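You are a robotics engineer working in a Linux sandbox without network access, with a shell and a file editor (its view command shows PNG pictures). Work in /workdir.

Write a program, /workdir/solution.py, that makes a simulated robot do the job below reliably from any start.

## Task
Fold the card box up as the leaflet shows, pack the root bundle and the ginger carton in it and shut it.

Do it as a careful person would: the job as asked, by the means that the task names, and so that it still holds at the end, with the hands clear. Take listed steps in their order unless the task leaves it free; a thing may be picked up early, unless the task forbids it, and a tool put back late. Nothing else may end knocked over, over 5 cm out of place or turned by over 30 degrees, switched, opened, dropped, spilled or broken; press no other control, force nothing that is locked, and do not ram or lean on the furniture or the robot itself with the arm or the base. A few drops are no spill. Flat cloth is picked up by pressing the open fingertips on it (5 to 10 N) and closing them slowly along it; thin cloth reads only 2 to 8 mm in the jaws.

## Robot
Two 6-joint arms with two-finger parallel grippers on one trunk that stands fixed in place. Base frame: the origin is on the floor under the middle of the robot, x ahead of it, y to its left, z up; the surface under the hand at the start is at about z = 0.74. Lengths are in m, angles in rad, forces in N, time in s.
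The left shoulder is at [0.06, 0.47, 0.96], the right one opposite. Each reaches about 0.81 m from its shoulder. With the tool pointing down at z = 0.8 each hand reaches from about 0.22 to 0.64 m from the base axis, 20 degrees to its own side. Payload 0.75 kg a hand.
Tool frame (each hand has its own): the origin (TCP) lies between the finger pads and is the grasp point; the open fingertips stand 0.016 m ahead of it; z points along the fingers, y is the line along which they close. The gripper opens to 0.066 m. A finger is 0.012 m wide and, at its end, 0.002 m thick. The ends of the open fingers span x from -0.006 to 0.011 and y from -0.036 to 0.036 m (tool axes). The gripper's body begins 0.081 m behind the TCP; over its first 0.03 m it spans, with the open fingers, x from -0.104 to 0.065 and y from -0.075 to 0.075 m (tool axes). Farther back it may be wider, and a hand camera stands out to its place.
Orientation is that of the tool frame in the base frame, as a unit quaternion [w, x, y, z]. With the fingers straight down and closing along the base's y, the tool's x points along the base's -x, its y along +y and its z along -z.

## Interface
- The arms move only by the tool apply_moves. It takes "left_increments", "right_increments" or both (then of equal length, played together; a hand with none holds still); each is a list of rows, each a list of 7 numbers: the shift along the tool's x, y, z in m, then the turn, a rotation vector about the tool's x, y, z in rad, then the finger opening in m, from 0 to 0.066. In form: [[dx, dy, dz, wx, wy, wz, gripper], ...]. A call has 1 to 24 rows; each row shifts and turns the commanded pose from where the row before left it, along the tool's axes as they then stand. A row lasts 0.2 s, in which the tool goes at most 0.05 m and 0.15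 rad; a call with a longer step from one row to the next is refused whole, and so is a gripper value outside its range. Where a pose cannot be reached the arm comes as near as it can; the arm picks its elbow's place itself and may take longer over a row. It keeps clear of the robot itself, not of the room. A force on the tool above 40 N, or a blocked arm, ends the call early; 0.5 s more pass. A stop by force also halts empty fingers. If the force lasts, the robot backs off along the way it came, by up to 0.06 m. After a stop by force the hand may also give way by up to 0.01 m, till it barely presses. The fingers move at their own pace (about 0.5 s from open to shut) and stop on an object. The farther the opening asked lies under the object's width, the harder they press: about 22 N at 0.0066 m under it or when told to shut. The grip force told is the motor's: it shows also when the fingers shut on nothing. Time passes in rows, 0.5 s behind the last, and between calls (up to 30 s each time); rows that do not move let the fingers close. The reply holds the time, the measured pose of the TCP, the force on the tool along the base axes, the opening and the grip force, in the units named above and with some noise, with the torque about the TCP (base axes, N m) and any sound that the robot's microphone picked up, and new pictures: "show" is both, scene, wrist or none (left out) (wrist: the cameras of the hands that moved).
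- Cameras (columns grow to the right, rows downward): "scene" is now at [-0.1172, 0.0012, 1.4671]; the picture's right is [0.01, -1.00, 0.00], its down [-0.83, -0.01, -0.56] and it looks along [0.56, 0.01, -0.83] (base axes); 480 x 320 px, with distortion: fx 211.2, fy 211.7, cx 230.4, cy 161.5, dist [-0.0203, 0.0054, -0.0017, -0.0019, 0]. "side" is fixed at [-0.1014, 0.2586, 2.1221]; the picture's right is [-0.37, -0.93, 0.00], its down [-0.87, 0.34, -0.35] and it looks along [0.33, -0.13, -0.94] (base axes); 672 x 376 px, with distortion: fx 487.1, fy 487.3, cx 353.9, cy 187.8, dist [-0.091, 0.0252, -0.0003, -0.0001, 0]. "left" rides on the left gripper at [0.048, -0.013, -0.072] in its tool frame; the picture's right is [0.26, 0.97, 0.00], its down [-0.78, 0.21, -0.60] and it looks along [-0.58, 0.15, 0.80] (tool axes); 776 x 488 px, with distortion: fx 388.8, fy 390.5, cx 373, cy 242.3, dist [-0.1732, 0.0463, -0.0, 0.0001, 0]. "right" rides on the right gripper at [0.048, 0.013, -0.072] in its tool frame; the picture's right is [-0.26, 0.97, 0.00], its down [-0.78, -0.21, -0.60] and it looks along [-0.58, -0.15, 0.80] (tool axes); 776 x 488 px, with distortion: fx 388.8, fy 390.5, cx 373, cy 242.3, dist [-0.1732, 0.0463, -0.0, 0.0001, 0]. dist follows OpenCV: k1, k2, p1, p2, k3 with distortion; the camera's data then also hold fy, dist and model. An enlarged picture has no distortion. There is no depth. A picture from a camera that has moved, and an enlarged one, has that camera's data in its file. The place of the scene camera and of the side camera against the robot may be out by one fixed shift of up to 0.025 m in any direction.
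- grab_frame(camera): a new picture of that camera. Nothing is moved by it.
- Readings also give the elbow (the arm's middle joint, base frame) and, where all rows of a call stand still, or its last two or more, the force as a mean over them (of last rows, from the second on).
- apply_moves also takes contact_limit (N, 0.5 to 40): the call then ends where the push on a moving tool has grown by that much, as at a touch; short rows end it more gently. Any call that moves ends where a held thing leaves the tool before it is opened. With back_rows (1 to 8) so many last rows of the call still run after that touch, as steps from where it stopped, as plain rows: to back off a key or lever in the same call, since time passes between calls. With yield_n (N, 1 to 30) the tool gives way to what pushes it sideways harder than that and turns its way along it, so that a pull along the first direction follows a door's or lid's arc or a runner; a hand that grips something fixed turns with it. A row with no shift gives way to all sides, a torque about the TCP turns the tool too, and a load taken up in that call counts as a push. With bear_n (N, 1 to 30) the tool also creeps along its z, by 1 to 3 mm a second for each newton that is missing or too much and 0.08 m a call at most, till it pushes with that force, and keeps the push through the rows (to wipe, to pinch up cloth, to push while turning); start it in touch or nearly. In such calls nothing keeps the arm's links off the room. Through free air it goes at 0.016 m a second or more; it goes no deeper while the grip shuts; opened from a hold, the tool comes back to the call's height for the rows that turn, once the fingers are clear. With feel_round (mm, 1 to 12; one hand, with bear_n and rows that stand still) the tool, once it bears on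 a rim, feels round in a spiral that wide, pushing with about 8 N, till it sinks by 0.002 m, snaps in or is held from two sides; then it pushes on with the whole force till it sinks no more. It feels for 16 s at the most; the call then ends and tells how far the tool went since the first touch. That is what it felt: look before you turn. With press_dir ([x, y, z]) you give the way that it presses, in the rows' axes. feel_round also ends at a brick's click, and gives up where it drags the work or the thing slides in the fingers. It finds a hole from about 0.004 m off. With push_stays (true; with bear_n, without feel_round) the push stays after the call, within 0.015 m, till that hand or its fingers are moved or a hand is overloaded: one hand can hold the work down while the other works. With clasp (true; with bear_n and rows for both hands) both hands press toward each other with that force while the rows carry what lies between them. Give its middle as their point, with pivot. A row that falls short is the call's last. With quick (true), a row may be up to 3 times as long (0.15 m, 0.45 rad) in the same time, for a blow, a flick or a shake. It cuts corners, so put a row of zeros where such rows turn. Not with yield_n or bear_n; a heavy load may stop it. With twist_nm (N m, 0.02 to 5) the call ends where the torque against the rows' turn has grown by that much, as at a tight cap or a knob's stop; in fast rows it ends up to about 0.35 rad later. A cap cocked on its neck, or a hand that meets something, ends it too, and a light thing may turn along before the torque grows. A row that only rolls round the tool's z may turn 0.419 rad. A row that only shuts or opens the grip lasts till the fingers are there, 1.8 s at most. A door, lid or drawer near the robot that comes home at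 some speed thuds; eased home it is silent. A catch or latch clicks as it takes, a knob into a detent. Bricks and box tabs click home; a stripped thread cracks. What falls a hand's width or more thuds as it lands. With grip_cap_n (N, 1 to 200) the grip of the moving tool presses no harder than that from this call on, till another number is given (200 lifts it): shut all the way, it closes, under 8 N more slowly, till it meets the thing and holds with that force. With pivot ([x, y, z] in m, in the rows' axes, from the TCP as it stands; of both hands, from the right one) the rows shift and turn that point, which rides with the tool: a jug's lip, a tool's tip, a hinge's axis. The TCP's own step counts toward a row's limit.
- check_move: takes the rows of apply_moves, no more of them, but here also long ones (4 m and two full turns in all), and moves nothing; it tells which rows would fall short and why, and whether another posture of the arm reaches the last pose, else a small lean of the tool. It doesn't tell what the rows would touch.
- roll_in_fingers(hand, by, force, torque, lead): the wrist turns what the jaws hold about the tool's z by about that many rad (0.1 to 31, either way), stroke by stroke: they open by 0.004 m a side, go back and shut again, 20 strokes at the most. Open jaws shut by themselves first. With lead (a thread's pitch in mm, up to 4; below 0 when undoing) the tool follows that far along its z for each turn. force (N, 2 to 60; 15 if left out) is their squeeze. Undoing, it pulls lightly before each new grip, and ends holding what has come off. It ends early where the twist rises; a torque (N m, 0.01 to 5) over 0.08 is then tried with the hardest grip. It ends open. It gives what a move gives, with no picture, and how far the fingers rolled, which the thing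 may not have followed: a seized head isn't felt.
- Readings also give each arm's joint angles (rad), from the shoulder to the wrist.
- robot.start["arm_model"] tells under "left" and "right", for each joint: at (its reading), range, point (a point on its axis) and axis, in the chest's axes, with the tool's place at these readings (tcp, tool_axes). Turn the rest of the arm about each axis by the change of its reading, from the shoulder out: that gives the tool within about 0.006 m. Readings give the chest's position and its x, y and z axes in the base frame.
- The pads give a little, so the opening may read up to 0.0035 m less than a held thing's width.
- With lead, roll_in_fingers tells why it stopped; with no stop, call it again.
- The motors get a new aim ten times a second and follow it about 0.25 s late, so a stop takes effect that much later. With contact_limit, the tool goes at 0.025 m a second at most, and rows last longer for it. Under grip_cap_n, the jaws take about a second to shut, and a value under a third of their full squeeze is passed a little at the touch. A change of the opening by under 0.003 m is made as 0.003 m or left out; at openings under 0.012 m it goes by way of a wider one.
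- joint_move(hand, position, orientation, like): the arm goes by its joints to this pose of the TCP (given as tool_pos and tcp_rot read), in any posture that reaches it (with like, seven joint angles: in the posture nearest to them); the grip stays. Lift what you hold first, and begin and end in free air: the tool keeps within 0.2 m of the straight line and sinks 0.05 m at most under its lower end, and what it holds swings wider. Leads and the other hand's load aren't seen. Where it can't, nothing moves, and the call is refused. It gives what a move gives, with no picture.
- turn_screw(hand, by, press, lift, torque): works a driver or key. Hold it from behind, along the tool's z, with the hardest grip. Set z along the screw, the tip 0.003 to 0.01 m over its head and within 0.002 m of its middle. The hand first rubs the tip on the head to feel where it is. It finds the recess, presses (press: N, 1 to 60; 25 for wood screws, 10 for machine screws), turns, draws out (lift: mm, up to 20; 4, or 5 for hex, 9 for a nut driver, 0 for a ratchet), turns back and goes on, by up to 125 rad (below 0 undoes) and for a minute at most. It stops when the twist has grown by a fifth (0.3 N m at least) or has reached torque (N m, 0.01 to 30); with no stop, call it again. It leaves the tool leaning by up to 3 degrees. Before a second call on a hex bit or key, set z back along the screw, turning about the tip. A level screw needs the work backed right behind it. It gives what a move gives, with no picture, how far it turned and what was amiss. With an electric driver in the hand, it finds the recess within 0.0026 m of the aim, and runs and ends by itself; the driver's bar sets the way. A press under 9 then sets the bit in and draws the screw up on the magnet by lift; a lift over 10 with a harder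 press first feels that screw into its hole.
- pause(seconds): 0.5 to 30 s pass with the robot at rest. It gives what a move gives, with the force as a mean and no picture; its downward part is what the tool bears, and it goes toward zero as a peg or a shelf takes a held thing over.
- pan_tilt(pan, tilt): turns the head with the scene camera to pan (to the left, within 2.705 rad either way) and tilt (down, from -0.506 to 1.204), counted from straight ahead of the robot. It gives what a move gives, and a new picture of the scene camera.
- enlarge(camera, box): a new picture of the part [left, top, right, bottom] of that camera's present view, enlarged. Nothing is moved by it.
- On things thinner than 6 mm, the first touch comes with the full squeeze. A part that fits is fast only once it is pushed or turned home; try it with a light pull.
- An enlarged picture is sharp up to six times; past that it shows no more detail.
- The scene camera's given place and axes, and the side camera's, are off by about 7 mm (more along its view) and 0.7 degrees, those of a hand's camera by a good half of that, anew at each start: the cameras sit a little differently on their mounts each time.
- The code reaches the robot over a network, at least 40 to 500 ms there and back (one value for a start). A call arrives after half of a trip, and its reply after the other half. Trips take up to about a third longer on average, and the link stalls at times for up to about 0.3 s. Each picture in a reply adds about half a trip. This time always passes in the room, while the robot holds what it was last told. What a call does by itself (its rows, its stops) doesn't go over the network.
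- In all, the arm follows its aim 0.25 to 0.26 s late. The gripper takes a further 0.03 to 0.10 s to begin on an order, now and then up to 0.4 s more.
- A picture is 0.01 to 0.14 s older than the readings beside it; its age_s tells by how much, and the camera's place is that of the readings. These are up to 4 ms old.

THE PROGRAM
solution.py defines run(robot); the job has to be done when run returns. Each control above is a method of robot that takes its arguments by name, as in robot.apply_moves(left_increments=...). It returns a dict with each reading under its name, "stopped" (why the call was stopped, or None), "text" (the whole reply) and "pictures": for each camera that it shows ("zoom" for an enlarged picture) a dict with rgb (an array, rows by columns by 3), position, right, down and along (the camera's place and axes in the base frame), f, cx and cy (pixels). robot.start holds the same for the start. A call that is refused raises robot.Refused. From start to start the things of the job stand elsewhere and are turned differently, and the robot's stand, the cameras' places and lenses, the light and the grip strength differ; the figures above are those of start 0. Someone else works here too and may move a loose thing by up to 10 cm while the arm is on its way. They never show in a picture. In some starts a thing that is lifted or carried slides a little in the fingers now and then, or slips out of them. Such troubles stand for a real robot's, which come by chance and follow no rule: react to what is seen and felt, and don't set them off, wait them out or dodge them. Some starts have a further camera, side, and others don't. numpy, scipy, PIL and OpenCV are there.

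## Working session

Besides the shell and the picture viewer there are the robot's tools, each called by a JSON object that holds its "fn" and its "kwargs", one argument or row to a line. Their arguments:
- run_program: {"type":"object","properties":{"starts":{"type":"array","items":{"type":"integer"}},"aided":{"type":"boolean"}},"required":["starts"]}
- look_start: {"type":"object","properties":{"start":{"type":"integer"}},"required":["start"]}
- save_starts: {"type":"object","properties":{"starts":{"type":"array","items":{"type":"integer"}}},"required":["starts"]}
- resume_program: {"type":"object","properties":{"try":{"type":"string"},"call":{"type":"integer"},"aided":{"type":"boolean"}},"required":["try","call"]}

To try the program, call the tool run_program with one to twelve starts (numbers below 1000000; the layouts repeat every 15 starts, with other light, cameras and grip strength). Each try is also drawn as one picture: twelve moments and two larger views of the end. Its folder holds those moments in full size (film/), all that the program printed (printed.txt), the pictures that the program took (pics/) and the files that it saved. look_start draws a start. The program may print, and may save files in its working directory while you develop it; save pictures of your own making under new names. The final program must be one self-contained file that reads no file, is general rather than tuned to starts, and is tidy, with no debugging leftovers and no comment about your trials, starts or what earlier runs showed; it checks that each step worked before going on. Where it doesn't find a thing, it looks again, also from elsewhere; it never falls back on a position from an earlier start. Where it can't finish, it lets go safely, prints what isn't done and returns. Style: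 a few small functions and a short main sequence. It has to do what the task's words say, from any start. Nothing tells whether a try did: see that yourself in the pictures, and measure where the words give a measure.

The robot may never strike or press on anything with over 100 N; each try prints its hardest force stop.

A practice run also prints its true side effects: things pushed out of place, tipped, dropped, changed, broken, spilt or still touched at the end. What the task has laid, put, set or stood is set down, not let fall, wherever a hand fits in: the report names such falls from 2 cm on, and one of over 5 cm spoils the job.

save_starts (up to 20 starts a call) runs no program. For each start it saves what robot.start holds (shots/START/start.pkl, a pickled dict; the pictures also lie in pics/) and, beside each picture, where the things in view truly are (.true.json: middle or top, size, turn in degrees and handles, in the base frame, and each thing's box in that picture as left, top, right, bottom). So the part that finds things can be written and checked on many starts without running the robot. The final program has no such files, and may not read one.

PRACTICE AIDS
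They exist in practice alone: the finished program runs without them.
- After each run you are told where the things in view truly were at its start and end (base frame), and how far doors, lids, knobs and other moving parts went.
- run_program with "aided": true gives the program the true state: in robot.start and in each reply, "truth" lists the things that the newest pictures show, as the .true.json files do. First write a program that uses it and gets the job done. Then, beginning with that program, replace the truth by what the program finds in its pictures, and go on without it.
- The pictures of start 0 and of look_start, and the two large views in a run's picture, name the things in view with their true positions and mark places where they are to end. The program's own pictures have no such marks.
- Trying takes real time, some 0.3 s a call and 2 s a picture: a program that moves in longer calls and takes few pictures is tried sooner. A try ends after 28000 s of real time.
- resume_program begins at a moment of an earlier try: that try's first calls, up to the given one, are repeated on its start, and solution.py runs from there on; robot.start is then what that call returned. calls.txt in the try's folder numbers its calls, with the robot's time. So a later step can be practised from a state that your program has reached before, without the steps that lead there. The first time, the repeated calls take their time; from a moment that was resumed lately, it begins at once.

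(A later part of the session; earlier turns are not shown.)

```bash
cd /workdir; ls; ls dev runs; wc -l dev/*.py
```

```text
__pycache__
dev
pics
runs
shots
solution.py
start0
dev:
a_base.py
b.sh
b_rig.py
c_vis.py
d_box.py
dbg.py
dry.py
e1.py
e10.py
e11.py
e2.py
e3.py
e4.py
e5.py
e6.py
e7.py
e8.py
e9.py
f_place.py
g_fold.py
geom.py
kfit.py
lib0.py
mask_left.png
mask_right.png
mk.sh
mont.py
off.py
p.sh
pnp.py
pnp14.pkl
poses.json
rect.py
t1.py
t2.py
t3.py
t4.py
vis0.py

runs:
002_start14
003_start14
004_start13
005_start14
006_start3
007_start3
008_start3
009_start3
010_start3
011_start3
012_start3
013_start3
014_start3
015_start3
016_start8
017_start8
018_start8
019_start8
020_start8
021_start8
  109 dev/a_base.py
  149 dev/b_rig.py
  270 dev/c_vis.py
   66 dev/d_box.py
   51 dev/dbg.py
   83 dev/dry.py
   32 dev/e1.py
   13 dev/e10.py
   30 dev/e11.py
   18 dev/e2.py
   33 dev/e3.py
    8 dev/e4.py
   34 dev/e5.py
   17 dev/e6.py
   22 dev/e7.py
   15 dev/e8.py
    8 dev/e9.py
  107 dev/f_place.py
  124 dev/g_fold.py
   36 dev/geom.py
   35 dev/kfit.py
   98 dev/lib0.py
   13 dev/mont.py
   13 dev/off.py
   21 dev/pnp.py
   23 dev/rect.py
    9 dev/t1.py
   12 dev/t2.py
   36 dev/t3.py
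   12 dev/t4.py
   60 dev/vis0.py
 1557 total
```

```bash
cd /workdir/dev; cat a_base.py b_rig.py d_box.py
```

```text
import numpy as np
import cv2
from scipy import ndimage
from scipy.optimize import least_squares
from scipy.spatial.transform import Rotation

HANDS = ("left", "right")
SIDE = {"left": 1.0, "right": -1.0}
TABLE = 0.74
CARD = 0.003
UP = np.array([0.0, 0.0, 1.0])


class Failed(Exception):
    """A step of the job could not be completed."""


# ---------------------------------------------------------------- geometry

def vec(*values):
    return np.array(values, float)


def unit(v):
    return v / np.linalg.norm(v, axis=-1, keepdims=True)


def turn(rotvec):
    return cv2.Rodrigues(np.asarray(rotvec, float))[0]


def rotvec(R):
    return Rotation.from_matrix(R).as_rotvec()


def about(axis, angle):
    c, s = np.cos(angle), np.sin(angle)
    if axis == 0:
        return np.array([[1, 0, 0], [0, c, -s], [0, s, c]])
    if axis == 1:
        return np.array([[c, 0, s], [0, 1, 0], [-s, 0, c]])
    return np.array([[c, -s, 0], [s, c, 0], [0, 0, 1]])


def wrap(angle):
    return (angle + np.pi) % (2 * np.pi) - np.pi


def attitude(heading, tilt, roll):
    """Tool axes: fingers tilted from straight down towards a heading, then rolled (degrees)."""
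    heading, tilt, roll = np.radians([heading, tilt, roll])
    return about(2, heading) @ about(1, -tilt) @ about(2, roll) @ np.diag([-1.0, 1.0, -1.0])


# ---------------------------------------------------------------- arm kinematics

UPPER_ARM, UPPER_BEND, FOREARM, WRIST_TO_TCP, TIP = 0.3059, 0.1961, 0.3, 0.1997, 0.016
TOOL_AT_ZERO = np.array([[0.0, 0, 1], [0, 1, 0], [-1, 0, 0]])
JOINT_RANGE = np.array([[-3.05, 3.05], [-1.81, 1.22], [0.04, 3.1], [-3.05, 3.05], [-1.83, 2.19], [-3.05, 3.05]])


def shoulder(hand):
    return vec(0.06, 0.47 * SIDE[hand], 0.96)


def chain(hand, q):
    """Elbow, wrist, TCP, tool axes and joint axes for six joint angles."""
    s = SIDE[hand]
    waist = about(2, -s * q[0])
    elbow = shoulder(hand) + waist @ vec(np.sin(q[1] + UPPER_BEND), 0, np.cos(q[1] + UPPER_BEND)) * UPPER_ARM
    fore = waist @ about(1, q[1] + q[2] - np.pi / 2) @ about(0, -s * q[3])
    wrist = elbow + fore[:, 0] * FOREARM
    R = fore @ about(1, q[4]) @ about(0, -s * q[5]) @ TOOL_AT_ZERO
    axes = np.array([-s * UP, waist[:, 1], waist[:, 1], -s * fore[:, 0], fore[:, 1], -s * R[:, 2]])
    return elbow, wrist, wrist + R[:, 2] * WRIST_TO_TCP, R, axes


def forward(hand, q):
    return chain(hand, q)[2:4]


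def jacobian(hand, q):
    elbow, wrist, tcp, R, axes = chain(hand, q)
    points = np.array([shoulder(hand), shoulder(hand), elbow, wrist, wrist, wrist])
    return np.cross(axes, tcp + R[:, 2] * TIP - points).T


def inverse(hand, p, R, near=None):
    """Joint angles for a TCP pose, in the posture nearest to `near`; None where it is out of reach."""
    s = SIDE[hand]
    d = p - R[:, 2] * WRIST_TO_TCP - shoulder(hand)
    azimuth, out, span = np.arctan2(d[1], d[0]), np.hypot(d[0], d[1]), np.linalg.norm(d)
    if not 0.1 < span < UPPER_ARM + FOREARM - 0.002:
        return None
    lean = np.arctan2(out, d[2]) - np.arccos((UPPER_ARM ** 2 + span ** 2 - FOREARM ** 2) / (2 * UPPER_ARM * span))
    pitch = np.arctan2(UPPER_ARM * np.cos(lean) - d[2], out - UPPER_ARM * np.sin(lean))
    M = (about(2, azimuth) @ about(1, pitch)).T @ R @ TOOL_AT_ZERO.T
    bend = np.arccos(np.clip(M[0, 0], -1, 1))
    roll, spin = np.arctan2(M[1, 0], -M[2, 0]), np.arctan2(M[0, 1], M[0, 2])
    arm = [-s * azimuth, lean - UPPER_BEND, pitch + np.pi / 2 - lean + UPPER_BEND]
    postures = [vec(*arm, wrap(flip - s * roll), sign * bend, wrap(flip - s * spin))
                for flip, sign in ((0, 1), (np.pi, -1))]
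    if near is None:
        return postures[0]
    return min(postures, key=lambda q: np.abs(q - near)[3:].sum())


def in_range(q, margin=0.0):
    return q is not None and bool(np.all(q > JOINT_RANGE[:, 0] + margin) and np.all(q < JOINT_RANGE[:, 1] - margin))


# ---------------------------------------------------------------- motion

OPEN = 0.066
PLAY_MIDDLE = vec(-0.0005, 0.0225, 0.005, 0.0, 0.0, 0.0)
PLAY_HALF = vec(0.003, 0.0175, 0.0075, 0.003, 0.004, 0.003)
JOINT_STIFFNESS = vec(150, 190, 350, 50, 100, 10)
WORK_MIDDLE = vec(0.35, 0.0, 0.8)


def true_tcp(hand, q, errors):
    """The TCP's true pose at these joint readings."""
    p, R = forward(hand, q + errors[:6])
    tilt = turn([*errors[15:], 0])
    return tilt @ (p - WORK_MIDDLE) + WORK_MIDDLE + errors[6:9], tilt @ R


class Arm:
    """One arm: its calibration, its readings and the pose that it was last told."""

    def __init__(self, hand, reply):
        self.hand = hand
        self.errors = np.zeros(17)      # joint offsets, base shift, camera shift, camera turn, base tilt
        self.read(reply)
        self.told = forward(hand, self.q)
        self.sense = np.zeros(6)        # the way that each joint last ran
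        self.grip = self.width
        self.aim = self.pose()
        self.push = np.zeros(3)

    def read(self, reply):
        w, x, y, z = reply[self.hand + "_tcp_rot"]
        joints = np.array(reply[self.hand + "_joint angles"])[[0, 1, 3, 4, 5, 6]]
        fine = inverse(self.hand, np.array(reply[self.hand + "_tool_pos"]),
                       Rotation.from_quat([x, y, z, w]).as_matrix(), joints)
        self.q = fine if fine is not None and np.abs(fine - joints).max() < 0.02 else joints
        self.width = reply[self.hand + "_gripper_width"]
        self.force = np.array(reply[self.hand + "_ft_force"])

    def pose(self):
        """Where the middle between the fingertips truly is, and the tool's axes."""
        p, R = true_tcp(self.hand, self.q, self.errors)
        return p + R[:, 2] * TIP, R

    def joints(self, tip, R, near=None):
        """The joint readings at which the fingertips truly have this pose."""
        near = None if near is None else near + self.errors[:6]
        back = turn([*self.errors[15:], 0]).T
        p = back @ (tip - R[:, 2] * TIP - self.errors[6:9] - WORK_MIDDLE) + WORK_MIDDLE
        q = inverse(self.hand, p, back @ R, near)
        return q - self.errors[:6] if in_range(q) else None

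    def commands(self, path):
        """Poses to command so that the tips follow a path, allowing for the play in the joints."""
        last, result = self.q, []
        for tip, R, grip, push in path:
            q = self.joints(tip, R, last)
            if q is None:
                raise Failed("the %s hand cannot reach %s" % (self.hand, np.round(tip, 3)))
            self.sense = np.clip(self.sense + (q - last) / 0.0015, -1, 1)
            load = jacobian(self.hand, q).T @ push / JOINT_STIFFNESS
            result.append((*forward(self.hand, q - PLAY_MIDDLE + PLAY_HALF * self.sense + load), grip))
            last = q
        return result

    def line(self, tip, R=None, grip=None, push=(0, 0, 0), step=0.02, rows=1, start=None):
        """A straight path from the last aim."""
        tip0, R0, _, push0 = start or (*self.aim, self.grip, self.push)
        R = R0 if R is None else R
        grip = (start[2] if start else self.grip) if grip is None else grip
        w = rotvec(R0.T @ R)
        n = int(max(rows, np.ceil(np.linalg.norm(tip - tip0) / step), np.ceil(np.linalg.norm(w) / 0.11)))
        return [(tip0 + (tip - tip0) * t, R0 @ turn(w * t), grip, push0 + (np.array(push) - push0) * t)
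                for t in np.arange(1, n + 1) / n]


def increments(start, poses, parts):
    """Rows for apply_moves; the step to each pose is cut into so many parts."""
    (p, R), rows = start, []
    for (p1, R1, grip), n in zip(poses, parts):
        shift, w = (p1 - p) / n, rotvec(R.T @ R1) / n
        for i in range(n):
            rows.append([*map(float, (R @ turn(w * i)).T @ shift), *map(float, w), float(np.clip(grip, 0, OPEN))])
        p, R = p1, R1
    return rows


def parts_needed(start, poses):
    poses = [start] + poses
    return [int(max(np.linalg.norm(b[0] - a[0]) / 0.048, np.linalg.norm(rotvec(a[1].T @ b[1])) / 0.145)) + 1
            for a, b in zip(poses, poses[1:])]


class Rig:
    """Both arms, moved by the true places of their fingertips."""

    def __init__(self, robot):
        self.robot = robot
        self.reply = robot.start
        self.arms = {hand: Arm(hand, robot.start) for hand in HANDS}
        self.heard = ""

    def __getitem__(self, hand):
        return self.arms[hand]

    def call(self, control, **arguments):
        self.reply = getattr(self.robot, control)(**arguments)
        if "left_tool_pos" in self.reply:
            for arm in self.arms.values():
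                arm.read(self.reply)
        self.heard += self.reply["text"]
        return self.reply

    def jump(self, hand, tip, R):
        """Go through free air by the joints."""
        arm = self[hand]
        q = arm.joints(np.array(tip), R)
        if q is None:
            raise Failed("the %s hand cannot reach %s" % (hand, np.round(tip, 3)))
        p, told = forward(hand, q - PLAY_MIDDLE)
        x, y, z, w = Rotation.from_matrix(told).as_quat()
        self.call("joint_move", hand=hand, position=p.tolist(), orientation=[w, x, y, z],
                  like=np.insert(q, 2, 0.0).tolist())
        arm.told, arm.aim, arm.push = (p, told), (np.array(tip, float), R), np.zeros(3)
        arm.sense = np.clip((q - arm.q) / PLAY_HALF, -1, 1)

    def follow(self, paths, **options):
        """Play a path for one hand or both. A stop ends it, and False is returned."""
        n = max(map(len, paths.values()))
        paths = {hand: path + path[-1:] * (n - len(path)) for hand, path in paths.items()}
        poses = {hand: self[hand].commands(path) for hand, path in paths.items()}
        parts = np.max([parts_needed(self[hand].told, poses[hand]) for hand in paths], axis=0)
        rows = {hand: increments(self[hand].told, poses[hand], parts) for hand in paths}
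        for hand, path in paths.items():
            arm = self[hand]
            arm.told, arm.aim, arm.grip, arm.push = poses[hand][-1][:2], path[-1][:2], path[-1][2], path[-1][3]
        for first in range(0, parts.sum(), 24):
            chunk = {hand + "_increments": rows[hand][first:first + 24] for hand in paths}
            if self.call("apply_moves", **chunk, **options)["stopped"]:
                print("stopped:", self.reply["stopped"])
                for hand in paths:
                    arm = self[hand]
                    arm.told, arm.aim, arm.push = forward(hand, arm.q), arm.pose(), np.zeros(3)
                return False
        return True

    def move(self, hand, tip, R=None, **how):
        return self.follow({hand: self[hand].line(np.array(tip, float), R, **how)})


# ---------------------------------------------------------------- the folding box

def both_ways(half):
    return half + [(-x, y) for x, y in half[::-1]]


def mirrored(panels):
    """The panels of the +X half together with their mirror images."""
    result = {}
    for s, sign in ((1, "+"), (-1, "-")):
        for name, (parent, (x, y), (dx, dy), corners) in panels.items():
            result[name + sign] = (parent + sign * (parent in panels), (s * x, y), (s * dx, dy),
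                                   [(s * x, y) for x, y in corners[::s]])
    return result


# name: parent, a point of the crease, the way from the crease into the panel, outline (mm, in the flat blank)
PANELS = {
    "base": (None, None, None, both_ways([(76.6, -76.7), (76.6, 76.7)])),
    "front": ("base", (0, -76.7), (0, -1), both_ways([(78, -124.7), (78, -82), (76.6, -76.7)])),
    "top": ("front", (0, -124.7), (0, -1), both_ways([(74.1, -131.3), (74.1, -124.7)])),
    "inner": ("top", (0, -131.3), (0, -1), both_ways([(24, -178.3), (26, -181.4), (58, -181.4), (60, -178.3),
                                                     (71.1, -178.3), (74.1, -131.3)])),
    "back": ("base", (0, 76.7), (0, 1), both_ways([(76.7, 76.7), (76.7, 124.7)])),
    "lid": ("back", (0, 124.7), (0, 1), both_ways([(72, 124.7), (72, 267.8)])),
    "flap": ("lid", (0, 267.8), (0, 1), both_ways([(67.3, 267.8), (55.8, 307.5)])),
    **mirrored({
        "side": ("base", (76.6, 0), (1, 0), [(76.6, -73.2), (124.6, -73.2), (124.6, 73.2), (76.6, 73.2)]),
        "front ear": ("side", (100, -73.2), (0, -1), [(80.1, -134), (113, -134), (123, -114), (123, -73.2), (80.1, -73.2)]),
        "back ear": ("side", (100, 73.2), (0, 1), [(79.8, 73.2), (122.8, 73.2), (122.8, 108.7), (112.8, 128.8), (79.8, 128.8)]),
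        "wing": ("lid", (72, 210), (1, 0), [(72, 131.5), (80, 133), (88, 138), (96, 147), (104, 159), (112.3, 175),
                                            (112.3, 245.7), (72, 260.9)])})}


class Box:
    """The box's pose on the table and the angles of its creases (degrees)."""

    def __init__(self, pose, angles=None):
        self.pose = np.array(pose, float)
        self.angles = dict(angles or dict.fromkeys(PANELS, 0.0))

    def bent(self, angles):
        return Box(self.pose, {**self.angles, **angles})

    def frame(self, panel):
        """Rotation and shift that take a panel from the flat blank to where it is."""
        parent, crease, out, _ = PANELS[panel]
        if parent is None:
            return about(2, self.pose[2]), vec(self.pose[0], self.pose[1], TABLE + CARD / 2)
        R, p = self.frame(parent)
        fold, crease = turn(vec(out[1], -out[0], 0) * np.radians(self.angles[panel])), vec(*crease, 0) / 1000
        return R @ fold, p + R @ (crease - fold @ crease)

    def at(self, x, y, z=0.0, panel="base"):
        """A point of a panel, given in mm in the flat blank, with z counted from the middle of the card."""
        R, p = self.frame(panel)
        return R @ vec(x, y, z) / 1000 + p

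    def crease(self, panel):
        """A point of a panel's crease, the parent's outward direction and normal, and the crease's axis."""
        parent, point, out, _ = PANELS[panel]
        R = self.frame(parent)[0]
        out = R @ vec(*out, 0)
        return self.at(*point, 0, parent), out, R[:, 2], np.cross(out, R[:, 2])
```

```bash
cd /workdir/dev; cat c_vis.py f_place.py
```

```text
# ---------------------------------------------------------------- cameras

class View:
    """A picture with its camera's pose and lens."""

    def __init__(self, picture, position=None, axes=None):
        self.picture = picture
        self.rgb = picture["rgb"]
        self.position = np.array(picture["position"]) if position is None else position
        self.axes = np.stack([picture[k] for k in ("right", "down", "along")], 1) if axes is None else axes
        self.focal = vec(picture["f"], picture.get("fy", picture["f"]))
        self.centre = vec(picture["cx"], picture["cy"])
        self.dist = np.array(picture.get("dist", np.zeros(5)), float)

    def moved(self, x):
        return View(self.picture, self.position + x[:3], turn(x[3:6]) @ self.axes)

    def project(self, points):
        d = (points - self.position) @ self.axes
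        x, y = np.clip(d[..., :2] / np.maximum(d[..., 2:], 1e-3), -2, 2).T
        k1, k2, p1, p2, k3 = self.dist
        r2 = x * x + y * y
        gain = 1 + r2 * (k1 + r2 * (k2 + r2 * k3))
        bent = np.stack([x * gain + 2 * p1 * x * y + p2 * (r2 + 2 * x * x),
                         y * gain + 2 * p2 * x * y + p1 * (r2 + 2 * y * y)]).T
        return bent * self.focal + self.centre

    def on_plane(self, pixels, z):
        K = np.array([[self.focal[0], 0, self.centre[0]], [0, self.focal[1], self.centre[1]], [0, 0, 1]])
        flat = cv2.undistortPointsIter(np.array(pixels, float).reshape(-1, 1, 2), K, self.dist, None, None,
                                       (cv2.TERM_CRITERIA_COUNT, 30, 0)).reshape(-1, 2)
        rays = np.c_[flat, np.ones(len(flat))] @ self.axes.T
        return self.position + rays * (z - self.position[2]) / rays[:, 2:]

    def card_or_table(self):
        """+1 where the picture shows brown card, -1 where it shows the blue table, else 0."""
        rgb = cv2.GaussianBlur(self.rgb.astype(np.float32), (0, 0), 0.8)
        r, g, b = rgb.transpose(2, 0, 1)
        warm = (r - b) / (r + g + b + 30)
        return ((warm > 0.05) & (r > 1.02 * g) & (r > 45)).astype(np.float32) - ((warm < -0.035) & (b > 45))

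    def card_level(self):
        rgb = self.rgb.astype(np.float32)
        return cv2.GaussianBlur(rgb[..., 0] - 0.6 * rgb[..., 2], (0, 0), 0.7)


def sample(image, pixels):
    return ndimage.map_coordinates(image, [pixels[..., 1], pixels[..., 0]], order=1)


# ---------------------------------------------------------------- the flat blank

HALF_OUTLINE = [
    (0, -178.3), (24, -178.3), (26, -181.4), (58, -181.4), (60, -178.3), (71.1, -178.3), (74.1, -131.3),
    (74.1, -126.2), (78, -126.2), (78, -82), (76.5, -74.4), (80.1, -74.4), (80.1, -134), (113, -134), (123, -114),
    (123, -74.4), (124.6, -74.4), (124.6, 74.4), (122.8, 74.4), (122.8, 108.7), (112.8, 128.8), (79.8, 128.8),
    (79.8, 74.4), (76.7, 74.4), (76.7, 125.8), (73.2, 125.8), (73.2, 131.5), (80, 133), (88, 138), (96, 147),
    (104, 159), (112.3, 175), (112.3, 245.7), (73.2, 260.9), (73.2, 268.5), (67.3, 268.5), (55.8, 307.5), (0, 307.5)]
OUTLINE = np.array(HALF_OUTLINE + [(-x, y) for x, y in HALF_OUTLINE[-2:0:-1]]) / 1000
SLOTS = [np.array([(s * 24, -72.6), (s * 24, -68.2), (s * 60, -68.2), (s * 60, -72.6)][::s]) / 1000 for s in (1, -1)]


def edge_points(polygons, step=0.004):
    """Points along the edges of flat polygons, and the outward normals there."""
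    points, normals = [], []
    for polygon in polygons:
        for a, b in zip(polygon, np.roll(polygon, -1, 0)):
            length = np.linalg.norm(b - a)
            if length >= 0.008:
                d = (b - a) / length
                for t in np.linspace(0.002, length - 0.002, int((length - 0.004) / step) + 2)[1:-1]:
                    points.append([*(a + d * t), 0.0])
                    normals.append([d[1], -d[0], 0.0])
    return np.array(points), np.array(normals)


EDGE, EDGE_NORMAL = edge_points([OUTLINE] + SLOTS)
EDGE_IS_OUTER = np.array([cv2.pointPolygonTest(np.float32(OUTLINE * 1000), tuple(p[:2] * 1000), True) < -6
                          for p in EDGE + EDGE_NORMAL * 0.01])


def placed(pose, points, z=TABLE):
    """Points of the box's own frame in the base frame, for a box pose (x, y, yaw)."""
    return np.asarray(points) @ about(2, pose[2]).T + vec(pose[0], pose[1], z)


def find_blank(view):
    """Search the whole table for the flat blank; returns its pose and how well it matches."""
    cell = 0.004
    xs, ys = np.arange(-0.25, 1.15, cell), np.arange(-0.9, 0.9, cell)
    grid = np.stack(np.broadcast_arrays(xs[:, None], ys[None], TABLE + CARD), -1)
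    top = sample(view.card_or_table(), view.project(grid)) * ((xs > 0.08) & (xs < 0.85))[:, None]
    best, half = (-1, None), 85
    for yaw in np.radians(np.arange(-180, 180, 3)):
        shape = np.zeros((2 * half + 1,) * 2, np.uint8)
        corners = (OUTLINE @ about(2, yaw)[:2, :2].T / cell + half)[:, ::-1]
        cv2.fillPoly(shape, [np.int32(np.round(corners * 8))], 1, shift=3)
        template = 2.0 * shape - cv2.dilate(shape, np.ones((9, 9))) - 0.7 * cv2.erode(shape, np.ones((9, 9)))
        score = cv2.matchTemplate(np.float32(top), np.float32(template), cv2.TM_CCORR) / np.abs(template).sum()
        i, j = np.unravel_index(score.argmax(), score.shape)
        if score[i, j] > best[0]:
            best = score[i, j], vec(xs[i + half], ys[j + half], yaw)
    return best[1], best[0]


def nearest_edges(level, usable, pixels, outward, reach):
    """Where the card's level drops most steeply along each outward line, and whether that is a clear edge."""
    steps = np.arange(-reach - 1, reach + 1.01, 0.5)
    lines = pixels[:, None] + outward[:, None] * steps[:, None]
    profile = sample(level, lines)
    drop = profile[:, :-2] - profile[:, 2:]
    k, i = np.clip(drop.argmax(1), 1, drop.shape[1] - 2), np.arange(len(pixels))
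    a, b, c = drop[i, k - 1], drop[i, k], drop[i, k + 1]
    offset = steps[k + 1] + 0.5 * np.clip(0.5 * (a - c) / np.minimum(a - 2 * b + c, -1e-6), -1, 1)
    return pixels + outward * offset[:, None], (b > 7) & (sample(usable, lines).min(1) > 0.99)


def fit_outline(view, projector, x, spread, usable, coarse=True):
    """Fit parameters x, by which projector(x, points) draws the flat blank, to its outline in a picture."""
    start, colours, level = x.copy(), view.card_or_table() * usable, view.card_level()
    rim, out = EDGE[EDGE_IS_OUTER][::2], EDGE_NORMAL[EDGE_IS_OUTER][::2]
    scale = view.focal[0] / np.linalg.norm(view.position - vec(0.4, 0, TABLE))
    for width in (0.012, 0.005) if coarse else ():
        blurred = cv2.GaussianBlur(colours, (0, 0), min(max(width * scale * 0.7, 1), 1000 * width))
        probes, sign = np.r_[rim - out * width, rim + out * width], np.repeat([1, -1], len(rim))
        x = least_squares(lambda x: np.r_[1 - sample(blurred, projector(x, probes)) * sign, (x - start) / spread],
                          x, x_scale=spread, max_nfev=30).x
    for reach in (8, 4, 2.5):
        pixels = projector(x, EDGE)
        along = unit(projector(x, EDGE + np.cross(EDGE_NORMAL, UP) * 0.001) - pixels + 1e-9)
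        outward = np.c_[along[:, 1], -along[:, 0]]
        outward *= np.sign(((projector(x, EDGE + EDGE_NORMAL * 0.001) - pixels) * outward).sum(1))[:, None]
        found, good = nearest_edges(level, usable, pixels, outward, reach)
        good &= EDGE_IS_OUTER | (reach < 5)
        fit = least_squares(lambda x: np.r_[((projector(x, EDGE[good]) - found[good]) * outward[good]).sum(1),
                                            0.3 * (x - start) / spread],
                            x, loss="cauchy", f_scale=reach / 4, x_scale=spread)
        x = fit.x
    return x, int((np.abs(fit.fun[:-len(x)]) < 0.8).sum()), fit.jac


def not_fingers(view):
    """Mask of a hand camera's picture without the dark fingers."""
    dark = np.uint8(cv2.GaussianBlur(view.rgb, (0, 0), 1.5).max(2) < 55)
    return 1 - np.float32(cv2.dilate(cv2.morphologyEx(dark, cv2.MORPH_OPEN, np.ones((11, 11))), np.ones((9, 9))))


def locate_camera(view, pose, usable, search=0.0):
    """Find a camera's true pose from the blank that it sees."""
    def projector(x, points):
        return view.moved(x).project(placed(pose, points, TABLE + CARD))

    x = np.zeros(6)
    if search:
        blurred = cv2.GaussianBlur(view.card_or_table() * usable, (0, 0), 12)
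        rim, out = EDGE[EDGE_IS_OUTER][::2], EDGE_NORMAL[EDGE_IS_OUTER][::2]
        probes, sign = np.r_[rim - out * 0.012, rim + out * 0.012], np.repeat([1, -1], len(rim))
        swings = np.arange(-search, search + 0.01, 0.03)
        guesses = [np.r_[0, 0, 0, view.axes @ vec(a, b, c)] for a in swings for b in swings for c in (-0.06, 0, 0.06)]
        x = max(guesses, key=lambda x: sample(blurred, projector(x, probes)) @ sign)
    x, count, weight = fit_outline(view, projector, x, np.repeat([0.02, 0.1], 3), usable)
    return view.moved(x), count, np.linalg.cholesky(weight.T @ weight).T


# ---------------------------------------------------------------- calibration

ERROR_SPREAD = np.r_[np.radians([1.0, 1.0, 1.0, 2.0, 2.0, 3.0]), [0.006] * 3, [0.005] * 3, np.radians([0.5] * 5)]


def camera_mount(hand):
    """A hand camera's nominal place and axes in the tool frame."""
    s = SIDE[hand]
    right = unit(vec(0.2559 * s, 0.9667, 0))
    along = unit(vec(-0.597 * right[1], 0.597 * right[0], 0.8024))
    return vec(0.0482, -0.0129 * s, -0.072), np.stack([right, np.cross(along, right), along], 1)


def camera_pose(hand, q, errors):
    p, R = true_tcp(hand, q, errors)
    place, axes = camera_mount(hand)
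    return p + R @ (place + errors[9:12]), R @ turn(errors[12:15]) @ axes


def hand_view(rig, hand):
    """A new picture of a hand's camera with its calibrated pose, and the joint readings that belong to it."""
    view = View(rig.call("grab_frame", camera=hand)["pictures"][hand])
    place, axes = camera_mount(hand)
    R = Rotation.from_matrix(view.axes @ axes.T).as_matrix()
    q = inverse(hand, view.position - R @ place, R, rig[hand].q)
    q = rig[hand].q if q is None else q
    return View(view.picture, *camera_pose(hand, q, rig[hand].errors)), q


def solve_errors(rig, sights, pose):
    """Fit both arms' errors and the blank's pose to the camera poses found from the blank."""
    spread = np.r_[0.03, 0.03, 0.05, ERROR_SPREAD, ERROR_SPREAD]

    def misfit(x):
        errors, yaw = dict(zip(HANDS, x[3:].reshape(2, -1))), about(2, x[2])
        out = [np.r_[x[:3] - pose, x[3:]] / spread]
        for hand, q, position, axes, weight in sights:
            p, R = camera_pose(hand, q, errors[hand])
            out.append(weight @ np.r_[yaw.T @ (p - vec(x[0], x[1], 0)) - position, rotvec(yaw.T @ R @ axes.T)])
        return np.concatenate(out)

    fit = least_squares(misfit, np.r_[pose, rig["left"].errors, rig["right"].errors], x_scale=spread, loss="soft_l1",
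                        f_scale=2.0, max_nfev=15)
    rig["left"].errors, rig["right"].errors = fit.x[3:].reshape(2, -1)
    return fit.x[:3], np.abs(fit.fun[len(spread):]).reshape(-1, 6).max(1)


def sight(rig, hand, pose):
    """One calibration picture: joint readings, and the camera's pose in the blank's frame with its weight."""
    view, q = hand_view(rig, hand)
    view, count, weight = locate_camera(view, pose, not_fingers(view), search=0.12)
    if count < 90:
        return None
    back = about(2, -pose[2])
    rotate = np.kron(np.eye(2), back)
    cover = rotate @ np.linalg.inv(weight.T @ weight) @ rotate.T * 0.25 + np.diag(np.repeat([3e-4, 1e-3], 3) ** 2)
    return (hand, q, back @ (view.position - vec(pose[0], pose[1], 0)), back @ view.axes,
            np.linalg.cholesky(np.linalg.inv(cover)).T)


def park(rig, hand):
    place = vec(0.27, 0.5 * SIDE[hand], 1.02)
    if np.linalg.norm(rig[hand].pose()[0] - place) > 0.03:
        rig.jump(hand, place, attitude(0, 0, 0))


def look_pose(arm, target, heading, tilt, roll, distance):
    """A hand pose from which its camera looks at a target past the open fingers."""
    R = attitude(heading, tilt, roll)
    place, axes = camera_mount(arm.hand)
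    return target - R @ axes @ unit(vec(0, -0.15, 1)) * distance + R @ (vec(0, 0, TIP) - place), R


CALIBRATION_LOOKS = [(50, 5, 0), (55, 5, 90), (60, 30, 160), (95, 40, 90), (10, 35, 100), (10, 30, -80), (60, 0, -100),
                     (100, 25, -60)]


def calibrate(rig, pose):
    sights = []
    for hand in HANDS:
        s, arm = SIDE[hand], rig[hand]
        target = placed(pose, vec(0, 0.04, 0))
        target[:2] = np.clip(target[:2], [0.36, -0.1], [0.45, 0.1])
        for heading, tilt, roll in CALIBRATION_LOOKS:
            tip, R = look_pose(arm, target, -s * heading, tilt, s * roll, 0.27)
            tip[:] = np.clip(tip[0], 0.27, 0.45), tip[1], max(tip[2], 0.86)
            for _ in range(20):
                q = arm.joints(tip, R)
                if in_range(q, 0.1) and q[2] > 0.7:
                    break
                tip[1] += s * 0.015
            else:
                continue
            rig.jump(hand, tip, R)
            seen = sight(rig, hand, pose)
            if seen:
                sights.append(seen)
                pose, misses = solve_errors(rig, sights, pose)
        park(rig, hand)
    print("calibration", len(sights), np.round(misses, 1))
    view = View(rig.call("grab_frame", camera="scene")["pictures"]["scene"])
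    view = locate_camera(view, pose, np.ones(view.rgb.shape[:2], np.float32), search=0.03)[0]
    rig.scene = view.position, view.axes
    return pose


# ---------------------------------------------------------------- bringing the blank to the work place

WORK_POSE = vec(0.36, -0.03, np.pi)
MIDDLE = vec(0, 0.055, 0)           # the blank's centre of friction
GYRATION = 0.14
PUSH_SPOTS = [(s * x, y, s) for s in (1, -1) for x, y in ((0.0725, -0.16), (0.123, -0.105), (0.1246, -0.05),
                                                           (0.1123, 0.185), (0.1123, 0.235))]


def scene_view(rig):
    view = View(rig.call("grab_frame", camera="scene")["pictures"]["scene"])
    return View(view.picture, *rig.scene)


def fit_blank(view, pose, usable=None):
    usable = np.ones(view.rgb.shape[:2], np.float32) if usable is None else usable
    return fit_outline(view, lambda x, points: view.project(placed(x, points, TABLE + CARD)), pose,
                       vec(0.02, 0.02, 0.1), usable)[:2]


def look_for_blank(rig):
    for hand in HANDS:
        park(rig, hand)
    view = scene_view(rig)
    return fit_blank(view, find_blank(view)[0])[0]


def poking(arm, points):
    """The steepest attitude in which a hand reaches all the points with its closed fingertips, or None."""
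    heading = np.degrees(np.arctan2(*(np.mean(points, 0) - shoulder(arm.hand))[1::-1]))
    for tilt in (0, 10, 20):
        R = attitude(heading, tilt, 0)
        if all(in_range(q, 0.1) and q[2] > 0.45 for q in (arm.joints(p + UP * z, R) for p in points for z in (0, 0.06))):
            return R if min(p[0] for p in points) > 0.255 else None
    return None


def low_corner(R):
    """How far the lowest corner of the closed fingertips lies under their middle."""
    return np.abs(R[2]) @ vec(0.007, 0.002, 0.0018)


def slide(rig, hand, R, points, press):
    """Put the closed fingertips down on the first point and slide them through the others."""
    points = [p + UP * low_corner(R) for p in points]
    rig.jump(hand, points[0] + UP * 0.06, R)
    rig.move(hand, points[0] + UP * 0.005, grip=0.0, step=0.015)
    rig.follow({hand: [(p, R, 0.0, -UP * press) for p in [points[0]] * 2 + points]})
    rig.move(hand, points[-1] + UP * 0.06, step=0.015)


def drag_blank(rig, pose, shift):
    """Draw the blank along the table with a fingertip on it."""
    spots = [placed(pose, vec(x, y, 0), TABLE + CARD) for x in (0, 0.05, -0.05) for y in (0, 0.05, -0.05, 0.17, 0.23)]
    options = [(np.linalg.norm(p + shift / 2 - shoulder(hand) - vec(0.35, -0.3 * SIDE[hand], 0)), hand, p)
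               for hand in HANDS for p in spots]
    for _, hand, p in sorted(options, key=lambda option: option[0]):
        R = poking(rig[hand], [p, p + shift])
        if R is not None:
            return slide(rig, hand, R, [p + shift * t for t in np.linspace(0, 1, int(np.linalg.norm(shift) / 0.008) + 2)], 4)
    raise Failed("the blank is out of reach")


def pushed(pose, spot, angle):
    """The blank's poses while a push on its edge turns it by an angle."""
    lever = spot[1] - MIDDLE[1]
    centre = MIDDLE - vec(0, GYRATION ** 2 / lever, 0)
    pivot = placed(pose, centre)
    return [vec(*(pivot - about(2, yaw) @ centre)[:2], yaw)
            for yaw in pose[2] + np.linspace(0, angle, int(abs(angle) / 0.04) + 2)]


def spin_blank(rig, pose, angle):
    """Turn the blank by as much of an angle as one push on its edge can."""
    goal, options = placed(WORK_POSE, MIDDLE), []
    for spot in PUSH_SPOTS:
        if spot[2] * (spot[1] - MIDDLE[1]) * angle > 0:
            for part in np.linspace(min(abs(angle), 0.9), 0, 4)[:-1]:
                poses = pushed(pose, spot, part * np.sign(angle))
                points = [placed(p, vec(spot[0] + spot[2] * 0.006, spot[1], 0)) for p in poses]
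                points = [points[0] + about(2, pose[2])[:, 0] * spot[2] * d for d in (0.014, 0.007)] + points
                astray = np.linalg.norm(placed(poses[-1], MIDDLE) - goal)
                for hand in HANDS:
                    R = poking(rig[hand], points[::4] + points[-1:])
                    if R is not None:
                        options.append((part - 3 * astray + R[2, 2] * -2, hand, R, points, poses[-1]))
    if not options:
        raise Failed("no edge of the blank is within reach")
    _, hand, R, points, expected = max(options, key=lambda option: option[0])
    print("spin", hand, np.round(points[0], 3), "expected", expected)
    slide(rig, hand, R, points, 1)


def place_blank(rig, pose):
    for _ in range(16):
        angle, shift = wrap(WORK_POSE[2] - pose[2]), placed(WORK_POSE, MIDDLE) - placed(pose, MIDDLE)
        if np.linalg.norm(shift) > (0.008 if abs(angle) < 0.06 else 0.06):
            drag_blank(rig, pose, shift * 1.05)
        elif abs(angle) >= 0.06:
            spin_blank(rig, pose, angle)
        else:
            return pose
        pose = look_for_blank(rig)
        print("blank at", pose)
    raise Failed("the blank could not be brought to the work place")
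```

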